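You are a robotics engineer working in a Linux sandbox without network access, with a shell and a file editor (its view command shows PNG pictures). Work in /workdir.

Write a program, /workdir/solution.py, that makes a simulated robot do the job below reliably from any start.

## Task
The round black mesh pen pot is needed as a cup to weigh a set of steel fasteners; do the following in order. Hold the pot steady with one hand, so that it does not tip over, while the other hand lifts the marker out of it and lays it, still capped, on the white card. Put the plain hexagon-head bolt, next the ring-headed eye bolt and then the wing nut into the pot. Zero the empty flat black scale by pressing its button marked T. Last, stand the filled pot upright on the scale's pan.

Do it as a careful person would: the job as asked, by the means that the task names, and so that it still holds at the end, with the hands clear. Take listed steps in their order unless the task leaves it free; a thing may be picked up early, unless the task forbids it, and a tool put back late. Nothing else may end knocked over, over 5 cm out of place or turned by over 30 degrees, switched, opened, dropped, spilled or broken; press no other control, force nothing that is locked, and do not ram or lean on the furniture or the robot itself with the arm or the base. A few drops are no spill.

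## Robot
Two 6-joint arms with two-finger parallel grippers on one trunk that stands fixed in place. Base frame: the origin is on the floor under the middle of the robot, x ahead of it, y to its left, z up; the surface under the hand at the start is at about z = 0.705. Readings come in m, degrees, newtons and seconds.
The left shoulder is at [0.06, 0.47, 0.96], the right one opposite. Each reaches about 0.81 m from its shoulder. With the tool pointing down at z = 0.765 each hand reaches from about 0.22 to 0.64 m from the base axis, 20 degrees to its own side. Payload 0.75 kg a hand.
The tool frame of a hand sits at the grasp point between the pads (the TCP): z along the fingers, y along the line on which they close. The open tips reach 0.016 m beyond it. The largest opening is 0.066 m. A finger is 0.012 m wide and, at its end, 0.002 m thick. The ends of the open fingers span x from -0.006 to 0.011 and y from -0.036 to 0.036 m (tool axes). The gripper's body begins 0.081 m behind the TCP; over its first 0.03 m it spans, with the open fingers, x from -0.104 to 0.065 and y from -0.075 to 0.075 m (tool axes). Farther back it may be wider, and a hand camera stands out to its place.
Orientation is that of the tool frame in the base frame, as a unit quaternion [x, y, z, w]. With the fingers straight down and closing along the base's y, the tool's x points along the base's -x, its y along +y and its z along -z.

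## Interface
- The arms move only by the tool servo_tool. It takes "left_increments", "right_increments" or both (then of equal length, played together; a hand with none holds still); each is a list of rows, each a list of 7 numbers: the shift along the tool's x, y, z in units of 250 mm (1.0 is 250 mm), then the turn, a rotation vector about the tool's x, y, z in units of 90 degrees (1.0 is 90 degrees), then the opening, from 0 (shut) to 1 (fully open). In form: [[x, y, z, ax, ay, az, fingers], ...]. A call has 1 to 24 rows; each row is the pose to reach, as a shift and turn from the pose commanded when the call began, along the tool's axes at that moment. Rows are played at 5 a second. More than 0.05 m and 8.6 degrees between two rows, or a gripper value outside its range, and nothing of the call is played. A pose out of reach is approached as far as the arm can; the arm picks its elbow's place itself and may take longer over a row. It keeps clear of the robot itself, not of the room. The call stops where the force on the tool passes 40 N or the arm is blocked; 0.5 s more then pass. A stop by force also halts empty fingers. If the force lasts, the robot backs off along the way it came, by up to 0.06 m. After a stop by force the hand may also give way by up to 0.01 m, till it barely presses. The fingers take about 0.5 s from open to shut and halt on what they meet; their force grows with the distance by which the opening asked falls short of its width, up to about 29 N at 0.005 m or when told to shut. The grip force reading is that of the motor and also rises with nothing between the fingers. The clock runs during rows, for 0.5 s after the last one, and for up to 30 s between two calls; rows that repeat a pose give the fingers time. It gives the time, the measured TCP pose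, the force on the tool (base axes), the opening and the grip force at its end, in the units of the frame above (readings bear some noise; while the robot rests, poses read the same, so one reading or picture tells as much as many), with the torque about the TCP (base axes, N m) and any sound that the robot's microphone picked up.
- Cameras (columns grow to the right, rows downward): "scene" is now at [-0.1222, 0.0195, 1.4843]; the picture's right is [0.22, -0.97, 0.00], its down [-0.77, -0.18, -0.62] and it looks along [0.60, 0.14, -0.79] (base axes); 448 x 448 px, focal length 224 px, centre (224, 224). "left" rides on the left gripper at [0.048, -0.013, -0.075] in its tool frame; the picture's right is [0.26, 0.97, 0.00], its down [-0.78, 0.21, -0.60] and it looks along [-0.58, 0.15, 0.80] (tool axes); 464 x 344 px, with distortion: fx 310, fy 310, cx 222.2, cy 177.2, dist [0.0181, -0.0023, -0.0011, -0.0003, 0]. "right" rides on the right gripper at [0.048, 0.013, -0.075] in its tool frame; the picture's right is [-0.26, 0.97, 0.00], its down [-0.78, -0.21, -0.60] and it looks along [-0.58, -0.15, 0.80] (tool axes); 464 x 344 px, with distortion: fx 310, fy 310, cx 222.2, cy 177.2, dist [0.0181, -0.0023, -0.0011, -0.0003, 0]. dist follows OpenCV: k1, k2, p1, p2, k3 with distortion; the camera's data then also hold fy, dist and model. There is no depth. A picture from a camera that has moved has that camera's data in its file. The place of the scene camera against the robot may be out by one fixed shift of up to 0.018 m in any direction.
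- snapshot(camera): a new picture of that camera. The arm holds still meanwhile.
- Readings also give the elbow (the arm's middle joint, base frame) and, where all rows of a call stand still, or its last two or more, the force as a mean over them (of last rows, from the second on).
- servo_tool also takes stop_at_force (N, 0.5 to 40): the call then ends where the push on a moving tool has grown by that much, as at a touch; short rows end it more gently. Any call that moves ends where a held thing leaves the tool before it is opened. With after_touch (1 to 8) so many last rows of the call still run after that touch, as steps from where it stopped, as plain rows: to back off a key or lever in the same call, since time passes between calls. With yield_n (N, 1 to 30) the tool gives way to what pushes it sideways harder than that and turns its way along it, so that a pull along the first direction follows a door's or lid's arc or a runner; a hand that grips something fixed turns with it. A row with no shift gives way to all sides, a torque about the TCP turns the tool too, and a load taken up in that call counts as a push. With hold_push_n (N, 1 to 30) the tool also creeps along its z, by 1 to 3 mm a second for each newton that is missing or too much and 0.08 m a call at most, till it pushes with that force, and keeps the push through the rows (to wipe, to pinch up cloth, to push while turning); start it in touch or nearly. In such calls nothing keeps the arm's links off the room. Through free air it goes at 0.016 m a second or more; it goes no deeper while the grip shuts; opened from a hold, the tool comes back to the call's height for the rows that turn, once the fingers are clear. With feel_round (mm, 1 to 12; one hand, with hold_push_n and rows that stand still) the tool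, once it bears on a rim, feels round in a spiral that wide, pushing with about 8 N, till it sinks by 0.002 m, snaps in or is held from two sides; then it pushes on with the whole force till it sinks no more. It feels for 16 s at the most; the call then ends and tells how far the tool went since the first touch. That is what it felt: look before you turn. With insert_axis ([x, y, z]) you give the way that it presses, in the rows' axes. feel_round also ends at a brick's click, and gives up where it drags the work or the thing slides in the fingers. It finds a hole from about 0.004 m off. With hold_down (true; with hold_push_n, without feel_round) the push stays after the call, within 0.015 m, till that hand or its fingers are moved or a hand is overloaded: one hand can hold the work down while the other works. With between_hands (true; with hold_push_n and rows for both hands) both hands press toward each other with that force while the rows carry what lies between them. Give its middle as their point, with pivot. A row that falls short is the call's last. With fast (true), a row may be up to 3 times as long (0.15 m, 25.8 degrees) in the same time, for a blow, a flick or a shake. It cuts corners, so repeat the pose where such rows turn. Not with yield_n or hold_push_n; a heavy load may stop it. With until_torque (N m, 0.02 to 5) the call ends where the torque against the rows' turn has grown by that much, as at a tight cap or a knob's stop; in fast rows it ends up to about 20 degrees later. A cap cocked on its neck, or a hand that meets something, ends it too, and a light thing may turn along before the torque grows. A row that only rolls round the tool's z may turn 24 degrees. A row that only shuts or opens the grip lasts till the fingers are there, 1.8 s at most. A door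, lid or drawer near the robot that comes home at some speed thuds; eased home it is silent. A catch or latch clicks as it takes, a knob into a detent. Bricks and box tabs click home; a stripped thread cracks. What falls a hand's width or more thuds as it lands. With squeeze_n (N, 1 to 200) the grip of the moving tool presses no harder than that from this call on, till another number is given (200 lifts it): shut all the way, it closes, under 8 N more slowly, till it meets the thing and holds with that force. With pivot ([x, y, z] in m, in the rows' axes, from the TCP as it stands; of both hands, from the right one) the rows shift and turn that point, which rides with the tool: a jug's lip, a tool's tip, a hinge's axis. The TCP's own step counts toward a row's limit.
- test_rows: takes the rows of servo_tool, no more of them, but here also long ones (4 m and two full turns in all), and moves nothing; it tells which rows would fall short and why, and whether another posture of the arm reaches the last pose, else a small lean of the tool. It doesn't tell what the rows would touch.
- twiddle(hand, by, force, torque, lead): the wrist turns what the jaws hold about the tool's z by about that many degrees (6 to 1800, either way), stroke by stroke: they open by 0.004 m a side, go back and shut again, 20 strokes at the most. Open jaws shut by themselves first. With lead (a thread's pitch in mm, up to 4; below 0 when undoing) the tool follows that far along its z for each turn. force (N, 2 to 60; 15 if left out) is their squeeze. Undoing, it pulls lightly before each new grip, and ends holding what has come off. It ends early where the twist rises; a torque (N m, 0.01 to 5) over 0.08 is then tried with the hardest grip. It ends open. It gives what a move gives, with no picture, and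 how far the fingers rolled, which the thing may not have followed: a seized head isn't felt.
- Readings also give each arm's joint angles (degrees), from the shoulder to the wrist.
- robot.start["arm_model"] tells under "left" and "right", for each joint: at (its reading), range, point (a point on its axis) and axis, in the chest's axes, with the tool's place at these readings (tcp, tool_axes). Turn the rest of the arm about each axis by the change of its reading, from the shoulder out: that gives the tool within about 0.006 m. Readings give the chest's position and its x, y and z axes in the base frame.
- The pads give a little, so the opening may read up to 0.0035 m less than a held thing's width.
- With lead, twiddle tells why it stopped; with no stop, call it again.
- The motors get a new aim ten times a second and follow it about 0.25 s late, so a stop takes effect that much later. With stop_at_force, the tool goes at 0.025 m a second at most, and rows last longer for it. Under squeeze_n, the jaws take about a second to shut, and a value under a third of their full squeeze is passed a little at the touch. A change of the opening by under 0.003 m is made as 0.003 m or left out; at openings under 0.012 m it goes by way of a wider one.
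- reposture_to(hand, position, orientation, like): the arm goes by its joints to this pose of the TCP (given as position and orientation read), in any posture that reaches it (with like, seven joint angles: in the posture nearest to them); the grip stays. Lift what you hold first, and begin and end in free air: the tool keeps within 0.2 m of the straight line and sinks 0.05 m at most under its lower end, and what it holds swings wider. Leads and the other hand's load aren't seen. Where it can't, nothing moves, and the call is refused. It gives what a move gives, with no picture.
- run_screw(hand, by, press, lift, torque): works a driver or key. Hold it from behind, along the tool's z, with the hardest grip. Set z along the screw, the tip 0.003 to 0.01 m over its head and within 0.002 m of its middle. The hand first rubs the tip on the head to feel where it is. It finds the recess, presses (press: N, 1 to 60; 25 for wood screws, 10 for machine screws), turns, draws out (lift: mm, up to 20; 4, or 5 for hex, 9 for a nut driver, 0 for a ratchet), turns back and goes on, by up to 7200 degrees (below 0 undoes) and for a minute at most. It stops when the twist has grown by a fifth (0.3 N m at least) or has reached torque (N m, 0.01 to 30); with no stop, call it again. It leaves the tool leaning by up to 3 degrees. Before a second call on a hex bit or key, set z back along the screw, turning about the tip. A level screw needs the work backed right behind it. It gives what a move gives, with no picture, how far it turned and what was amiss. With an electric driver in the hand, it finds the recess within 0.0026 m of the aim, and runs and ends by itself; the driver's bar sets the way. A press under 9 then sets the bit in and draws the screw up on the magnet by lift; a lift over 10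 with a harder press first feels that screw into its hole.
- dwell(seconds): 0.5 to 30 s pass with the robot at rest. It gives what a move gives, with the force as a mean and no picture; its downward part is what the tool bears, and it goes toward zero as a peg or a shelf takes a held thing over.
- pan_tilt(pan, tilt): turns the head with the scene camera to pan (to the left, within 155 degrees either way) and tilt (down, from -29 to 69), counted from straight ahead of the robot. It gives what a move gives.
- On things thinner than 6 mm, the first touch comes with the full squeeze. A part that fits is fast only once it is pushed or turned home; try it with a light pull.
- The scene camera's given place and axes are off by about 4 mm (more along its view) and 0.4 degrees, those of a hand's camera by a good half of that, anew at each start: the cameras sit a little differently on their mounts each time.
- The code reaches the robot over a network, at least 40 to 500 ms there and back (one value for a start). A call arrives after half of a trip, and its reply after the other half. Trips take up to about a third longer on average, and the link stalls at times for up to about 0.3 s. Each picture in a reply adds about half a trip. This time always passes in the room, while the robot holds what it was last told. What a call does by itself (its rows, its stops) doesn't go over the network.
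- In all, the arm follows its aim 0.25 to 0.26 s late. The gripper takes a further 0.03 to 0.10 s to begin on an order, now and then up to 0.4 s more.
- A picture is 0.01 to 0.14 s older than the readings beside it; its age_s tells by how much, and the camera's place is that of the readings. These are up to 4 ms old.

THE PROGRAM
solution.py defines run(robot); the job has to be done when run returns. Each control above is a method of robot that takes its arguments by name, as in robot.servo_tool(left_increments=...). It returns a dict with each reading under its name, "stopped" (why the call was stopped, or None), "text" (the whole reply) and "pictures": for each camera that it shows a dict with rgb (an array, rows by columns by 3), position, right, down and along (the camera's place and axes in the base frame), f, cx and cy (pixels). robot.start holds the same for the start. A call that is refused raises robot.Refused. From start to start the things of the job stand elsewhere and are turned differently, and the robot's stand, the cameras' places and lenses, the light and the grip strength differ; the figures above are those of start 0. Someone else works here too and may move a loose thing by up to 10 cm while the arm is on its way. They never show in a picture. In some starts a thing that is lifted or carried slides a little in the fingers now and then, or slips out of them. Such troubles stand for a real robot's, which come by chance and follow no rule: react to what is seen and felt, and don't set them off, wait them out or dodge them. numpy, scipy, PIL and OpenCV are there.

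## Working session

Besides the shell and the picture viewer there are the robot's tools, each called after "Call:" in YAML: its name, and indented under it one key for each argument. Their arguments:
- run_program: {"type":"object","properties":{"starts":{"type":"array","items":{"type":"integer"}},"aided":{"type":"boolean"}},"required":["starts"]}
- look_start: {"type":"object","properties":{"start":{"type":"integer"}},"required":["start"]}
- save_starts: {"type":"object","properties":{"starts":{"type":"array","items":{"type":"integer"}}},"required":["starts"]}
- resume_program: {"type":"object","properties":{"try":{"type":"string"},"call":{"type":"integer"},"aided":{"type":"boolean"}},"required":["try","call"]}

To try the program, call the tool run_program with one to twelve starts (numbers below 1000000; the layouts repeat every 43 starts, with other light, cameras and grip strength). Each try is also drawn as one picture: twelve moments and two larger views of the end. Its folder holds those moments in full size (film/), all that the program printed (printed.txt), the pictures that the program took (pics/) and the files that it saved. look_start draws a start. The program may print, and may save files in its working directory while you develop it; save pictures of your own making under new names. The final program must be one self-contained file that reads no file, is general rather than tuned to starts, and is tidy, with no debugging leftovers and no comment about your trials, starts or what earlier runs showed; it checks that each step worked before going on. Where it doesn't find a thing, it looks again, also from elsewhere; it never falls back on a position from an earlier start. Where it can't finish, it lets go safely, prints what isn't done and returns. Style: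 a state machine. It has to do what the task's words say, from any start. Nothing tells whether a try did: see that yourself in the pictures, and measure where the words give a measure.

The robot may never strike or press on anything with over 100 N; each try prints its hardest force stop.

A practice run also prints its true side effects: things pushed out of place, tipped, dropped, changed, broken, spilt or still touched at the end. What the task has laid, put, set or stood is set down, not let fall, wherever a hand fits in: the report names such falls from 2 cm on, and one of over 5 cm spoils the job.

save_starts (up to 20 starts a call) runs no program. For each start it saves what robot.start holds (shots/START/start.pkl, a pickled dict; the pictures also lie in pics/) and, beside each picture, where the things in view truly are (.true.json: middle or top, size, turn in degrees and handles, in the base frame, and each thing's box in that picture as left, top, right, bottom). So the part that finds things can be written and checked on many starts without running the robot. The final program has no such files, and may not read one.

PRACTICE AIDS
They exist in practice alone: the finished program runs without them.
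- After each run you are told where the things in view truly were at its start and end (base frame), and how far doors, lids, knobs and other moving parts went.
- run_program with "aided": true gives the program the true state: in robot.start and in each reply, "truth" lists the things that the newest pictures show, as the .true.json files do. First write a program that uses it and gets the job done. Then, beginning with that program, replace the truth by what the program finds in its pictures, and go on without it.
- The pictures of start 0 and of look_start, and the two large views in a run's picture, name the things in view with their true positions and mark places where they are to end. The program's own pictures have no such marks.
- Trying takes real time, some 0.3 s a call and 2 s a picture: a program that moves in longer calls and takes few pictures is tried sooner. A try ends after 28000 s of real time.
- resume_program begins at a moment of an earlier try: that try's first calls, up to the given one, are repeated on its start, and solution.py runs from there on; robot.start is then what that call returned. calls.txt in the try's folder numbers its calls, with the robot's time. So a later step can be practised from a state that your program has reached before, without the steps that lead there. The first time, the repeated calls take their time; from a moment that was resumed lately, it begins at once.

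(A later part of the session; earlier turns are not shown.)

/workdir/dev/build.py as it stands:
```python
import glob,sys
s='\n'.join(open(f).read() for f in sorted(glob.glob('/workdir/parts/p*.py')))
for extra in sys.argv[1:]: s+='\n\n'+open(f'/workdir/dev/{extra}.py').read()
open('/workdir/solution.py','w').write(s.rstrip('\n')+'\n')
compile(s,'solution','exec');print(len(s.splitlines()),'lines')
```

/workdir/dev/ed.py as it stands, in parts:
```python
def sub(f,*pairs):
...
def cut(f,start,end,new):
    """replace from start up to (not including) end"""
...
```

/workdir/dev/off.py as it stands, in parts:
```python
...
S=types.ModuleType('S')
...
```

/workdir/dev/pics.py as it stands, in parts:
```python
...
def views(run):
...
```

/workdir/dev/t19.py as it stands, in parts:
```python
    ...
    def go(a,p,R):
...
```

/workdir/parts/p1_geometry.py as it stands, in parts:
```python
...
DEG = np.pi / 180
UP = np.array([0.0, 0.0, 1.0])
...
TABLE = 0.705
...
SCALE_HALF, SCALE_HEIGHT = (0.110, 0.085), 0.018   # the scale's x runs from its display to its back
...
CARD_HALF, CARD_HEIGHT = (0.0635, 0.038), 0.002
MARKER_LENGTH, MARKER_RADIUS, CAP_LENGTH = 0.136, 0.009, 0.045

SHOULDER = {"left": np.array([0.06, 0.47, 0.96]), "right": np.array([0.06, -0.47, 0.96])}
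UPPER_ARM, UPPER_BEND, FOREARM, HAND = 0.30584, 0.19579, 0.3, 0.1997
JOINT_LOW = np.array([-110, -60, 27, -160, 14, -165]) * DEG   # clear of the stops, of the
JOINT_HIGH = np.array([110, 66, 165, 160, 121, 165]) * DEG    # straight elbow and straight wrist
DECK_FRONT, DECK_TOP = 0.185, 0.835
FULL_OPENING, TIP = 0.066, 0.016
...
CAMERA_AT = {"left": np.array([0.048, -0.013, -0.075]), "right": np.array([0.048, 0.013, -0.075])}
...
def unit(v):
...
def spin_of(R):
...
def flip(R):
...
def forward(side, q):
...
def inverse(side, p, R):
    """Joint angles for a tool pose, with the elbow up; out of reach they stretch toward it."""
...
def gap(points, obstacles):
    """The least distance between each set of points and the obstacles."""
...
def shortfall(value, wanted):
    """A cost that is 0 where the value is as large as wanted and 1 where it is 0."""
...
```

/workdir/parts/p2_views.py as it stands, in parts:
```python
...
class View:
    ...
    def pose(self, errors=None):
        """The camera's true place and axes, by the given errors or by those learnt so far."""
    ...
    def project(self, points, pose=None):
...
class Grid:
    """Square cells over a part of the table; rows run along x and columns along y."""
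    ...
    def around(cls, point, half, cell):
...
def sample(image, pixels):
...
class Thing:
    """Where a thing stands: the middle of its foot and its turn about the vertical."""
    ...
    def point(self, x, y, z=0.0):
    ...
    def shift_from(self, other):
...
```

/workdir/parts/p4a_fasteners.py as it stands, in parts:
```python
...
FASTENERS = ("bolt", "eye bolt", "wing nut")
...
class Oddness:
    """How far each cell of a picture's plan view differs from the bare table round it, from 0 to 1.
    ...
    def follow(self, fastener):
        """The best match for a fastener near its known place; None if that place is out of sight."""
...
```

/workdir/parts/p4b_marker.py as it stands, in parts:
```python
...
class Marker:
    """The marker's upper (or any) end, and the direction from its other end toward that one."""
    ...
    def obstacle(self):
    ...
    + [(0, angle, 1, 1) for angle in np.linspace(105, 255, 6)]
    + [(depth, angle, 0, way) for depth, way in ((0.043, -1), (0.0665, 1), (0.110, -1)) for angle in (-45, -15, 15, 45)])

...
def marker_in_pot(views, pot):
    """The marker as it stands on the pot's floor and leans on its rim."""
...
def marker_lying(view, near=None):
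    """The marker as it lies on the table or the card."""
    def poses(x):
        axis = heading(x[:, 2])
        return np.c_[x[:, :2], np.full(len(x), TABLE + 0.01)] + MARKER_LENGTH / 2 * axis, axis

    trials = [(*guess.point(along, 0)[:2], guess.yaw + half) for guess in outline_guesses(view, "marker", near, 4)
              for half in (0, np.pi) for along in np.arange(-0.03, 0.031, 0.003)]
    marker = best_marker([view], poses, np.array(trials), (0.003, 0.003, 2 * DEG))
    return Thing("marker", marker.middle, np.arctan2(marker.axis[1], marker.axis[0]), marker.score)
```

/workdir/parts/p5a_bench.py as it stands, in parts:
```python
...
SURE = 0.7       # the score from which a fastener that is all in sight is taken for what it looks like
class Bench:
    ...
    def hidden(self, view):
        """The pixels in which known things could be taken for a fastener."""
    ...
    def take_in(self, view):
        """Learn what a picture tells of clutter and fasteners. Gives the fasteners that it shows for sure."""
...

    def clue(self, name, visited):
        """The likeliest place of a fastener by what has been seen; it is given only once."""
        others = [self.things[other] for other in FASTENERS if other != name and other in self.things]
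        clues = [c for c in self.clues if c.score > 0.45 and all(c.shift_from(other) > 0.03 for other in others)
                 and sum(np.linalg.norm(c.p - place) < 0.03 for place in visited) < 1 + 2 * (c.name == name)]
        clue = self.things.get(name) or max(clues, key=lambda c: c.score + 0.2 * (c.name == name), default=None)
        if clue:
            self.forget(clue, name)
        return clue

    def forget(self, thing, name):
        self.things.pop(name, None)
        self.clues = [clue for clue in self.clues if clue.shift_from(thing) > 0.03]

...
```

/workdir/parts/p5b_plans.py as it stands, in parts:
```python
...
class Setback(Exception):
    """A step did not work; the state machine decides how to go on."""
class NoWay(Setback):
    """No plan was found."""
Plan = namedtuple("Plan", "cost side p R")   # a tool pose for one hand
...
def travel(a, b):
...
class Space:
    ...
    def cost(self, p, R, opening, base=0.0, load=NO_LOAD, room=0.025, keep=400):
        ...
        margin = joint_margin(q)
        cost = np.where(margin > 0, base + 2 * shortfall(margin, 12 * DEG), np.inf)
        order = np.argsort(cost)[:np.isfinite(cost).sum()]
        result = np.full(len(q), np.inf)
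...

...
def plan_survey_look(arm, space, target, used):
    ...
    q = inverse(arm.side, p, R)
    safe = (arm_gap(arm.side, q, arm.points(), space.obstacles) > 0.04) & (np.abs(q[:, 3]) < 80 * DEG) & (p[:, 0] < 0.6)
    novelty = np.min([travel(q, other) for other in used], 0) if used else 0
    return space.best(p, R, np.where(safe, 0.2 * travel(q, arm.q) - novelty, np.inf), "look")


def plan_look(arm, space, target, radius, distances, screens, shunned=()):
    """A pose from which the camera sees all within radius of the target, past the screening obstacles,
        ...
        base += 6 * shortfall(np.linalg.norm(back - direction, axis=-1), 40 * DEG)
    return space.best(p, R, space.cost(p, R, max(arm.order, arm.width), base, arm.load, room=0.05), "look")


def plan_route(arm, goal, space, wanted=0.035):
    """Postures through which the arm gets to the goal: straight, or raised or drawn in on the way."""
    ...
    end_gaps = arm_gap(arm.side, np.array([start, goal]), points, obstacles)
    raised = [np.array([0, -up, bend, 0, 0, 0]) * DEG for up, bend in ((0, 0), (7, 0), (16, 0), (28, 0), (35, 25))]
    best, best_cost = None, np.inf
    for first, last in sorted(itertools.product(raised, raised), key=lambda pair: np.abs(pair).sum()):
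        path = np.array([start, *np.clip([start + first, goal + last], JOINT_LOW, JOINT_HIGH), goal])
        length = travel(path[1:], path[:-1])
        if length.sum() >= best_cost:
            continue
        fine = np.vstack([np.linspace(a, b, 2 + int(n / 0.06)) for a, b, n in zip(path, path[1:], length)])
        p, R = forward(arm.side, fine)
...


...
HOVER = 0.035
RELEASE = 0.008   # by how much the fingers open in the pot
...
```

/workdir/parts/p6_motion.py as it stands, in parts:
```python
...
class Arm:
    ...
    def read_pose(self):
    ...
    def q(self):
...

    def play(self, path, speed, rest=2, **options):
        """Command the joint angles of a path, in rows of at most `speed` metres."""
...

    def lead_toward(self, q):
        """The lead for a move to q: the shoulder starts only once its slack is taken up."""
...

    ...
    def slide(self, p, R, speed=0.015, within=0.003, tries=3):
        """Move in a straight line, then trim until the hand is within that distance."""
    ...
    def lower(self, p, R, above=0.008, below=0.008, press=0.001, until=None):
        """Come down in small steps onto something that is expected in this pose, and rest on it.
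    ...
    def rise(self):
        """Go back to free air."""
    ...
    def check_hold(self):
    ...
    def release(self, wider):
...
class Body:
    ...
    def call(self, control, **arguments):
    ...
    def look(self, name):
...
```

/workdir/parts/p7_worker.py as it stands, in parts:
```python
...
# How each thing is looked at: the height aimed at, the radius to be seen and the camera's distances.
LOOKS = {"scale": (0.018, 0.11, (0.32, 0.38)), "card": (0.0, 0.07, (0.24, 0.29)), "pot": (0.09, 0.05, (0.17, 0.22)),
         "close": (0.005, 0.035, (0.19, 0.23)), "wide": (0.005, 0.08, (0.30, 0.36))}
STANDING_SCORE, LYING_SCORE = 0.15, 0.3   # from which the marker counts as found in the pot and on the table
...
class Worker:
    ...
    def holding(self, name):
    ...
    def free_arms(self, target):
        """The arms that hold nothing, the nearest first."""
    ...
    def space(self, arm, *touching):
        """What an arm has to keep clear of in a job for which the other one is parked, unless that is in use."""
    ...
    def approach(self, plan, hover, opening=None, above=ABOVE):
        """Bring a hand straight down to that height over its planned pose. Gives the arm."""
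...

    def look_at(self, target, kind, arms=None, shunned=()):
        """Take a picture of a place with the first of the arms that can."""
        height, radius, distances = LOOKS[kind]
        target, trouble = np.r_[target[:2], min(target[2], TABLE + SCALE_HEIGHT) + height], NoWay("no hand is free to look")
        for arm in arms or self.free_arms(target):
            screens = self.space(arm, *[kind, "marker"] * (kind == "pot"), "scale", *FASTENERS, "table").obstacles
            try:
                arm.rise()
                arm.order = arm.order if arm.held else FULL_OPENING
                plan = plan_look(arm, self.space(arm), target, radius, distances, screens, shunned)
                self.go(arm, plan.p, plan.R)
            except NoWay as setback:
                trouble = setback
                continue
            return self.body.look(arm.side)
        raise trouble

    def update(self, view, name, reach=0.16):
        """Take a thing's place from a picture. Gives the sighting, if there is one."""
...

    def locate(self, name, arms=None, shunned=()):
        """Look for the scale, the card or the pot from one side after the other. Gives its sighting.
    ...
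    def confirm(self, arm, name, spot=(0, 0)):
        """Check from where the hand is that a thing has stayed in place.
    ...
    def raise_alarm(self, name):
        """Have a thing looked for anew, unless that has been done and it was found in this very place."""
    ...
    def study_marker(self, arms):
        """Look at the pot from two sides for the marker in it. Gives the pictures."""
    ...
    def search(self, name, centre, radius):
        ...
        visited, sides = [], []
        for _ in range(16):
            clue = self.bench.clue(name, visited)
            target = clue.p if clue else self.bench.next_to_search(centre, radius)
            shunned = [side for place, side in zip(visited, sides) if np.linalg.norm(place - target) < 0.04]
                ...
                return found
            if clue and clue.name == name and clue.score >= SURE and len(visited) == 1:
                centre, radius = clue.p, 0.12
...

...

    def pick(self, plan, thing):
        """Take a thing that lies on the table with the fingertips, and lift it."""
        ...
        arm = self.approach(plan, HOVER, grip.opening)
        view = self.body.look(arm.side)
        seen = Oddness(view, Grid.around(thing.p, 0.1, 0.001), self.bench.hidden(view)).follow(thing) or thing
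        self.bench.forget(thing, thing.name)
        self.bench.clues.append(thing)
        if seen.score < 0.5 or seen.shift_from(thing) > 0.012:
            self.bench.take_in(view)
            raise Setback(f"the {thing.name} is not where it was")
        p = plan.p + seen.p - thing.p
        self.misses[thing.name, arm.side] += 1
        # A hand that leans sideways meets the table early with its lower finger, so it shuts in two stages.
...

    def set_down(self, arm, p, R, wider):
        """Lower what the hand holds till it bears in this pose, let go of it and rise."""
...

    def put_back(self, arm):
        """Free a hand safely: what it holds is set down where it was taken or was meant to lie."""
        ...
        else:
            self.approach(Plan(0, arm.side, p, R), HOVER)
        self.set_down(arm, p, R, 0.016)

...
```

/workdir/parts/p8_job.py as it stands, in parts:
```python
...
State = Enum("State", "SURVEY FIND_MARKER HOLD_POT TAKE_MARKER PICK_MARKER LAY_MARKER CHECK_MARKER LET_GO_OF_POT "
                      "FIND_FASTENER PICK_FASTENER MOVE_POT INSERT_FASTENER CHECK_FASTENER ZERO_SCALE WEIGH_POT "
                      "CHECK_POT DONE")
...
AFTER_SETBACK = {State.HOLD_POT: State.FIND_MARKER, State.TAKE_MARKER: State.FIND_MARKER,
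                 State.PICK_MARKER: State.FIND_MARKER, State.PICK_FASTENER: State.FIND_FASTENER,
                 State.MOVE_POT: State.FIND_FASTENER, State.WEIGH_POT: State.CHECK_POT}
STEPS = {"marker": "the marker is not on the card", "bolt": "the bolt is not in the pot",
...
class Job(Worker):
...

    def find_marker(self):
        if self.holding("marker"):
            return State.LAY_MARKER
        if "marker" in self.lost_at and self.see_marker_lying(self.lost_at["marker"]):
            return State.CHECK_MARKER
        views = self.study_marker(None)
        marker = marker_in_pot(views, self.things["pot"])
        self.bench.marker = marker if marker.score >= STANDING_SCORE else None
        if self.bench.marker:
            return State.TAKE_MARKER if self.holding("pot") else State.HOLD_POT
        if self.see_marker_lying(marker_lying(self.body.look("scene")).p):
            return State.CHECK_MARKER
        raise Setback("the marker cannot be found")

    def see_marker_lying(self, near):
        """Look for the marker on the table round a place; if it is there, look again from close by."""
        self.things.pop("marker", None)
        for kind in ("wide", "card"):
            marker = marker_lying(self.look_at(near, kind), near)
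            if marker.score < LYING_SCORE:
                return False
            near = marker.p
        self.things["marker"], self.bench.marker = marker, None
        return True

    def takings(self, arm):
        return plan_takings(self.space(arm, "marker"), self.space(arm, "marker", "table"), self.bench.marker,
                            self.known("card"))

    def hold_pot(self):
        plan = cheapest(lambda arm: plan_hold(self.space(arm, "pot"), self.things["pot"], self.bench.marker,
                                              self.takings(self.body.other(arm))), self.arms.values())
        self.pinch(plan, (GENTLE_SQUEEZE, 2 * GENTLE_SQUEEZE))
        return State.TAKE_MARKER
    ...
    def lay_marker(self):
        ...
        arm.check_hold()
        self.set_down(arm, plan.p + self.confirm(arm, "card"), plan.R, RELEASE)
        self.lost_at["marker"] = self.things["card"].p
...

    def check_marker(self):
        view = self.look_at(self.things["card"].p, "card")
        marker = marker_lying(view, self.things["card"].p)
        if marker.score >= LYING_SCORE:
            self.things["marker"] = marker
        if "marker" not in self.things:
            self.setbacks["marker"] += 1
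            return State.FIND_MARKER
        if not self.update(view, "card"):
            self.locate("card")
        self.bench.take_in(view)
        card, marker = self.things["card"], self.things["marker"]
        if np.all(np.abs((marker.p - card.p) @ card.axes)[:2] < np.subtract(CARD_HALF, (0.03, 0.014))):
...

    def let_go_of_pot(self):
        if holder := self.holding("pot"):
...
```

View /workdir/dev/s.png

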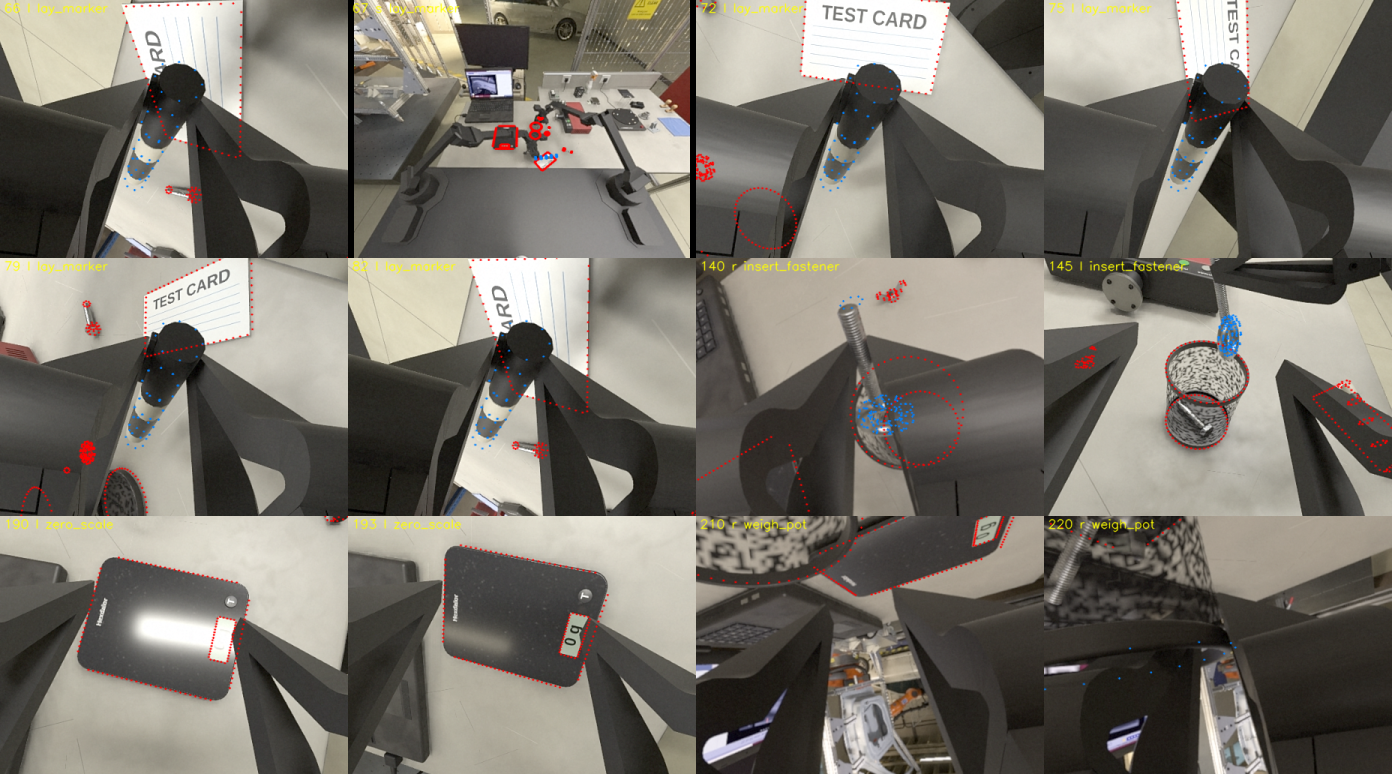

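```bash
cd /workdir/dev && cat > e5.py <<'E'
from ed import *
sub('p4b',('''    return Thing("marker", marker.middle''','''    # Its two dark stretches are of one length, but the cap is the darker.
    cap, label = np.median(sample(view.shade, view.project(marker.point(np.add.outer((0.005, 0.072), np.arange(8) / 220)))), 1)
    if cap > label:
        marker = Marker(marker.point(LABEL_END), -marker.axis, marker.score)
    return Thing("marker", marker.middle'''),
('(0.110, -1))','(LABEL_END, -1))'))
sub('p1',('MARKER_LENGTH, MARKER_RADIUS, CAP_LENGTH = 0.136, 0.009, 0.045','MARKER_LENGTH, MARKER_RADIUS, LABEL_END = 0.136, 0.009, 0.110'),
('DECK_FRONT, DECK_TOP =','STRETCHED = 48 * DEG   # with the elbow straighter than this, friction alone can read as a hard push\nDECK_FRONT, DECK_TOP ='))
cut('p5a','    def clue(','    def forget(','''    def clue(self, name, visited, least):
        """The likeliest place of a fastener by what has been seen, if it scores enough; it is given only once."""
        taken = [self.obstacle(other) for other in (*FASTENERS, "marker") if other != name and other in self.things]
        ranks = {clue: clue.score + 0.2 * (clue.name == name) for clue in self.clues
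                 if gap(clue.point(0, 0, 0.005)[None], taken + [self.clutter]) > 0.004
                 and sum(np.linalg.norm(clue.p - place) < 0.03 for place in visited) < 1 + 2 * (clue.name == name)}
        clue = self.things.get(name) or max((c for c in ranks if ranks[c] >= least), key=ranks.get, default=None)
        if clue:
            self.forget(clue, name)
        return clue

''')
sub('p5b',
('''        cost = np.where(margin > 0, base + 2 * shortfall(margin, 12 * DEG), np.inf)
''','''        strain = 2 * shortfall(margin, 12 * DEG) + shortfall(q[:, 2] - JOINT_LOW[2], STRETCHED - JOINT_LOW[2])
        cost = np.where(margin > 0, base + strain, np.inf)
'''),
('(np.abs(q[:, 3]) < 80 * DEG) & (p[:, 0] < 0.6)','(np.abs(q[:, 3]) < 80 * DEG) & (p[:, 0] < 0.6)\n    safe &= q[:, 2] > STRETCHED'),
('arm.load, room=0.05), "look")','arm.load, room=0.06), "look")'),
('''    raised = [np.array([0, -up, bend, 0, 0, 0]) * DEG for up, bend in ((0, 0), (7, 0), (16, 0), (28, 0), (35, 25))]
    best, best_cost = None, np.inf
    for first, last in sorted(itertools.product(raised, raised), key=lambda pair: np.abs(pair).sum()):
        path = np.array([start, *np.clip([start + first, goal + last], JOINT_LOW, JOINT_HIGH), goal])
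        length = travel(path[1:], path[:-1])
        if length.sum() >= best_cost:
            continue
''','''
    def waypoints(q):
        p, R = forward(arm.side, q)
        inward = unit((SHOULDER[arm.side] - p) * (1, 1, 0))
        drawn_in = inverse(arm.side, p + np.array([-0.07 * R[:, 2], 0.09 * inward + 0.02 * UP]), R)
        raised = q + np.array([(0, -up, bend, 0, 0, 0) for up, bend in RAISED]) * DEG
        return np.clip([*raised, *drawn_in], JOINT_LOW, JOINT_HIGH)

    paths = np.array([(start, first, last, goal) for first in waypoints(start) for last in waypoints(goal)])
    lengths = travel(paths[:, 1:], paths[:, :-1])
    best, best_cost = None, np.inf
    for path, length in sorted(zip(paths, lengths), key=lambda pair: pair[1].sum()):
        if length.sum() >= best_cost:
            break
'''),
('''def plan_route(''','''RAISED = ((0, 0), (7, 0), (16, 0), (28, 0), (35, 25))   # degrees at the shoulder and at the elbow


def plan_route('''),
)
cut('p6','    def play(','    def lead_toward','''    def play(self, path, speed, rest=2, patience=2, **options):
        """Command the joint angles of a path, in rows of at most `speed` metres.

        A stretched arm goes slowly, and more slowly still once its own friction has stopped it.
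        """
        corners = [inverse(self.side, *self.command)] + [q - self.offsets for q in path]
        fine = np.vstack(corners[:1] + [np.linspace(a, b, 2 + int(np.abs(b - a).max() / (0.25 * DEG)))[1:]
                                        for a, b in zip(corners, corners[1:])])
        fine[:, 2] = np.maximum(fine[:, 2], UPPER_BEND + 8 * DEG)
        p, R = forward(self.side, fine)
        effort = np.cumsum(np.max([np.linalg.norm(np.diff(p, axis=0), axis=1) / speed,
                                   Rotation.from_matrix(flip(R[:-1]) @ R[1:]).magnitude() / (7.5 * DEG),
                                   np.abs(np.diff(np.minimum(fine[:, 2], STRETCHED))) / ((0.5 + patience) * DEG)], 0))
        marks = np.linspace(0, effort[-1], int(effort[-1]) + 2)[1:]
        rows = list(np.minimum(np.searchsorted(effort, marks), len(effort) - 1) + 1) + [-1] * rest
        while rows:
            batch, rows = rows[:24], rows[24:]
            p0, R0 = self.command
            increments = [[*map(float, (p[i] - p0) @ R0 / 0.25), *map(float, spin_of(R0.T @ R[i]) / (90 * DEG)),
                           float(np.clip(self.order / FULL_OPENING, 0, 1))] for i in batch]
            reply = self.body.call("servo_tool", **{f"{self.side}_increments": increments}, **options)
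            self.command = p[batch[-1]], R[batch[-1]]
            if reply["stopped"] or f"{self.side} hand out of reach" in reply["text"]:
                self.command = self.read_pose()
                reason = reply["stopped"] or "out of reach"
                if not patience or "force" not in reason or self.q[2] > STRETCHED:
                    raise Setback(f"the {self.side} arm has stopped: {reason}")
                ahead = fine[travel(fine + self.offsets, self.q).argmin():] + self.offsets
                return self.play(ahead, speed / 2, rest, patience - 1, **options)

''')
cut('p7','    def look_at(','    def update(','''    def look_at(self, target, kind, arms=None, shunned=()):
        """Take a picture of a place with the first of the arms that can get there."""
        height, radius, distances = LOOKS[kind]
        target = np.r_[target[:2], min(target[2], TABLE + SCALE_HEIGHT) + height]
        for arm in arms or self.free_arms(target):
            arm.rise()
            arm.order = arm.order if arm.held else FULL_OPENING
            screens = self.space(arm, *[kind, "marker"] * (kind == "pot"), "scale", *FASTENERS, "table").obstacles
            barred = list(shunned)
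            for _ in range(3):
                with suppress(NoWay):
                    plan = plan_look(arm, self.space(arm), target, radius, distances, screens, barred)
                    barred.append(unit(plan.p + plan.R @ CAMERA_AT[arm.side] - target))
                    self.go(arm, plan.p, plan.R)
                    return self.body.look(arm.side)
        raise NoWay("no hand can get near enough to look")

''')
sub('p7',
('"pot": (0.09, 0.05, (0.17, 0.22))','"pot": (0.09, 0.05, (0.19, 0.24, 0.29))'),
('''        for _ in range(16):
            clue = self.bench.clue(name, visited)
''','''        for attempt in range(18):
            clue = self.bench.clue(name, visited, 0.85 if attempt % 3 else 0.5)
'''),
('''            if clue and clue.name == name and clue.score >= SURE and len(visited) == 1:''','''            if clue and clue.name == name and clue.score >= SURE and not attempt:'''),
('''        view = self.body.look(arm.side)
        seen = Oddness(view, Grid.around(thing.p, 0.1, 0.001), self.bench.hidden(view)).follow(thing) or thing
        self.bench.forget(thing, thing.name)
        self.bench.clues.append(thing)
        if seen.score < 0.5 or seen.shift_from(thing) > 0.012:
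            self.bench.take_in(view)
            raise Setback(f"the {thing.name} is not where it was")
        p = plan.p + seen.p - thing.p
''','''        seen = self.see_again(arm, thing)
        p = plan.p + seen.p - thing.p
'''),
('''    def pick(self''','''    def see_again(self, arm, thing):
        """Check from just above a thing that it still lies there. From now on its place is only a clue."""
        if thing.name == "marker":
            self.confirm(arm, "marker")
            return thing
        view = self.body.look(arm.side)
        seen = Oddness(view, Grid.around(thing.p, 0.1, 0.001), self.bench.hidden(view)).follow(thing) or thing
        if seen.score < 0.5 or seen.shift_from(thing) > 0.012:
            self.raise_alarm(thing.name)
            return thing
        return seen

    def pick(self'''),
('''Check from just above a thing that it still lies there. From now on its place is only a clue.''','''Check from just above a thing that it still lies there. Gives its place as seen from there.'''),
)
cut('p7','    def set_down(','    def put_back','''    def set_down(self, arm, p, R):
        """Lower what the hand holds till it bears in this pose, let go of it and rise.

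        What can roll is let go with the fingertips clear of the table, and they leave it slowly.
        """
        arm.lower(p, R, above=0.014, below=0.014, press=-0.004)
        if arm.held != "pot":
            arm.slide(arm.pose[0] + 0.002 * UP, R, speed=0.003, tries=0)
        arm.check_hold()
        arm.release(0.016)
        arm.slide(arm.pose[0] + 0.016 * UP, R, speed=0.003, tries=0)
        arm.rise()

''')
sub('p7',('''            self.approach(Plan(0, arm.side, p, R), HOVER)
        self.set_down(arm, p, R, 0.016)''','''            self.approach(Plan(0, arm.side, p, R), HOVER)
        self.set_down(arm, p, R)'''),('self.set_down(arm, p, R, 0.016)','self.set_down(arm, p, R)'))
cut('p8','    def find_marker(','    def takings(','''    def find_marker(self):
        if self.holding("marker"):
            return State.LAY_MARKER
        if "marker" not in self.lost_at or not self.see_marker_lying(self.lost_at["marker"]):
            marker = marker_in_pot(self.study_marker(None), self.things["pot"])
            self.bench.marker = marker if marker.score >= STANDING_SCORE else None
            if self.bench.marker:
                return State.TAKE_MARKER if self.holding("pot") else State.HOLD_POT
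            if not self.see_marker_lying(marker_lying(self.body.look("scene")).p):
                raise Setback("the marker cannot be found")
        self.locate("card")
        return State.LET_GO_OF_POT if self.marker_on_card() else State.PICK_MARKER

    def see_marker_lying(self, near):
        """Look for the marker on the table round a place, till two looks in a row agree."""
        self.things.pop("marker", None)
        last, shunned = None, []
        for _ in range(4):
            view = self.look_at(near, "card" if last else "wide", shunned=shunned)
            marker = marker_lying(view, near)
            if last and marker.score >= LYING_SCORE and marker.shift_from(last) < 0.015:
                self.things["marker"], self.bench.marker = marker, None
                return True
            last = marker if marker.score >= LYING_SCORE else None
            near = last.p if last else near
            shunned += [] if last else [unit(view.pose()[0] - near)]
        return False

    def marker_on_card(self):
        card, marker = self.things["card"], self.things["marker"]
        return np.all(np.abs((marker.p - card.p) @ card.axes)[:2] < np.subtract(CARD_HALF, (0.03, 0.014)))

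''')
cut('p8','    def check_marker(','    def let_go_of_pot','''    def check_marker(self):
        view = self.look_at(self.things["card"].p, "card")
        marker = self.things["marker"] = marker_lying(view, self.things["card"].p)
        if not self.update(view, "card"):
            self.locate("card")
        if marker.score < LYING_SCORE or not self.marker_on_card():
            del self.things["marker"]
            raise Setback("the marker is not seen on the card")
        self.bench.take_in(view)
        return State.LET_GO_OF_POT

''')
sub('p8',('self.confirm(arm, "card"), plan.R, RELEASE)','self.confirm(arm, "card"), plan.R)'),
('''State.PICK_MARKER: State.FIND_MARKER, State.PICK_FASTENER: State.FIND_FASTENER,
                 State.MOVE_POT''','''State.PICK_MARKER: State.FIND_MARKER, State.CHECK_MARKER: State.FIND_MARKER,
                 State.PICK_FASTENER: State.FIND_FASTENER, State.CHECK_FASTENER: State.FIND_FASTENER,
                 State.MOVE_POT'''))
E
python3 e5.py && python3 build.py harness && python3 t19.py 2>&1 | grep -v "^\[0\." && cat > t16.py <<'E'
from pics import *
for run in sorted(glob.glob('/workdir/runs/01[0-9]_*')):
    run=run.split('/')[-1];V=views(run)
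    for i,v in V.items():
        if v.stack[-1]=='check_marker' or 'see_marker_lying' in v.stack:
            m=S.marker_lying(v,v.things['card'].p)
            print(run,i,np.round(1e3*(m.p-v.T['marker']['centre'])[:2]),round(float(m.score),2))
E
python3 t16.py
```

```text
2247 lines
012_start52 holder right [ 0.487 -0.038  0.8  ] [-0.129  0.631 -0.765] arm q [ -6.    -28.611 119.662  -0.745  81.034  -7.777] [0.294 0.443 1.049]
 goal [0.42  0.007 0.875] [ -45.447   32.403  104.234 -131.433   26.988  -12.905]
 gaps [0.221 0.218 0.22  0.224 0.229 0.208 0.173 0.136 0.099 0.06  0.022 0.034]
[[  -6.     -28.611  119.662   -0.745   81.034   -7.777]
 [ -41.65    20.695  118.01  -128.518   30.276  -13.027]
 [ -45.447   32.403  104.234 -131.433   26.988  -12.905]]
KeyError()
012_start48 holder right [ 0.487 -0.044  0.8  ] [-0.138  0.625 -0.768] arm q [ -6.958 -28.37  118.752  -1.205  80.03  -10.981] [0.301 0.436 1.053]
 goal [0.422 0.001 0.875] [ -45.958   33.097  102.828 -131.201   26.253  -13.578]
 gaps [0.227 0.225 0.226 0.23  0.234 0.21  0.175 0.136 0.098 0.06  0.021 0.034]
[[  -6.958  -28.37   118.752   -1.205   80.03   -10.981]
 [ -42.296   21.356  116.807 -128.731   29.603  -13.339]
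 [ -45.958   33.097  102.828 -131.201   26.253  -13.578]]
KeyError()
012_start58 holder left [0.532 0.041 0.799] [-0.136 -0.631 -0.764] arm q [  6.494 -28.121 119.041   0.031  80.53    6.495] [ 0.299 -0.443  1.05 ]
 goal [ 0.468 -0.     0.875] [ 41.798  37.628  93.664 117.077  26.147  26.108]
 gaps [0.225 0.228 0.233 0.24  0.248 0.221 0.182 0.143 0.103 0.062 0.022 0.033]
[[  6.494 -28.121 119.041   0.031  80.53    6.495]
 [ 37.862  26.037 108.181 116.834  30.05   23.355]
 [ 41.798  37.628  93.664 117.077  26.147  26.108]]
KeyError()
010_start0 78 [ 4. -3.] 0.42
011_start2 77 [-4.  2.] 0.41
011_start27 79 [-5.  3.] 0.45
011_start28 82 [3. 2.] 0.43
011_start9 76 [1. 3.] 0.42
012_start45 94 [-2.  1.] 0.42
012_start48 104 [ 1. -1.] 0.43
012_start49 80 [ 1. -3.] 0.42
012_start52 99 [-1.  5.] 0.41
012_start52 101 [-0.  5.] 0.41
012_start52 103 [-1.  4.] 0.42
012_start52 105 [1. 7.] 0.41
012_start52 117 [-0.  4.] 0.42
012_start52 119 [-0.  4.] 0.42
012_start52 121 [-0.  5.] 0.42
012_start52 127 [-1.  7.] 0.42
012_start52 129 [-0.  4.] 0.42
012_start52 131 [0. 7.] 0.41
012_start54 102 [-1. -7.] 0.43
012_start54 110 [-16. -27.] 0.45
012_start54 112 [-2. -5.] 0.44
012_start54 114 [-1. -5.] 0.44
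012_start54 125 [-15. -26.] 0.45
012_start54 128 [-1. -6.] 0.45
012_start54 130 [36. 51.] 0.35
012_start54 137 [-2. -4.] 0.45
012_start54 140 [-2. -5.] 0.44
012_start54 142 [36. 51.] 0.34
012_start55 93 [1. 0.] 0.41
012_start58 108 [-3.  0.] 0.41
012_start70 87 [-6. -1.] 0.41
```

```bash
cd /workdir; ls; ls parts dev; wc -l parts/*
```

```text
dev
parts
pics
runs
shots
solution.py
start0
dev:
build.py
cal.py
cal2.py
draw.py
e1.py
e2.py
e3.py
e4.py
e5.py
ed.py
err0.py
f1.py
fing.py
fr.py
harness.py
kin.py
lg.py
m0.png
m1.png
m2.png
mont.py
o.png
off.py
old_p5.py
ortho.py
pics.py
s.png
sheet.py
summ.py
t1.py
t10.py
t11.py
t12.py
t13.py
t14.py
t15.py
t16.py
t17.py
t18.py
t19.py
t2.py
t20.py
t21.py
t22.py
t3.py
t4.py
t5.py
t6.py
t7.py
t8.py
t9.py
truths.pkl
vis.py
x1.py
x2.py
x3.py
xlib.py
y1.py
zoom.py

parts:
p1_geometry.py
p2_views.py
p3_calibration.py
p4a_fasteners.py
p4b_marker.py
p5a_bench.py
p5b_plans.py
p6_motion.py
p7_worker.py
p8_job.py
   251 parts/p1_geometry.py
   341 parts/p2_views.py
    67 parts/p3_calibration.py
   111 parts/p4a_fasteners.py
    99 parts/p4b_marker.py
   143 parts/p5a_bench.py
   349 parts/p5b_plans.py
   200 parts/p6_motion.py
   270 parts/p7_worker.py
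   381 parts/p8_job.py
  2212 total
```

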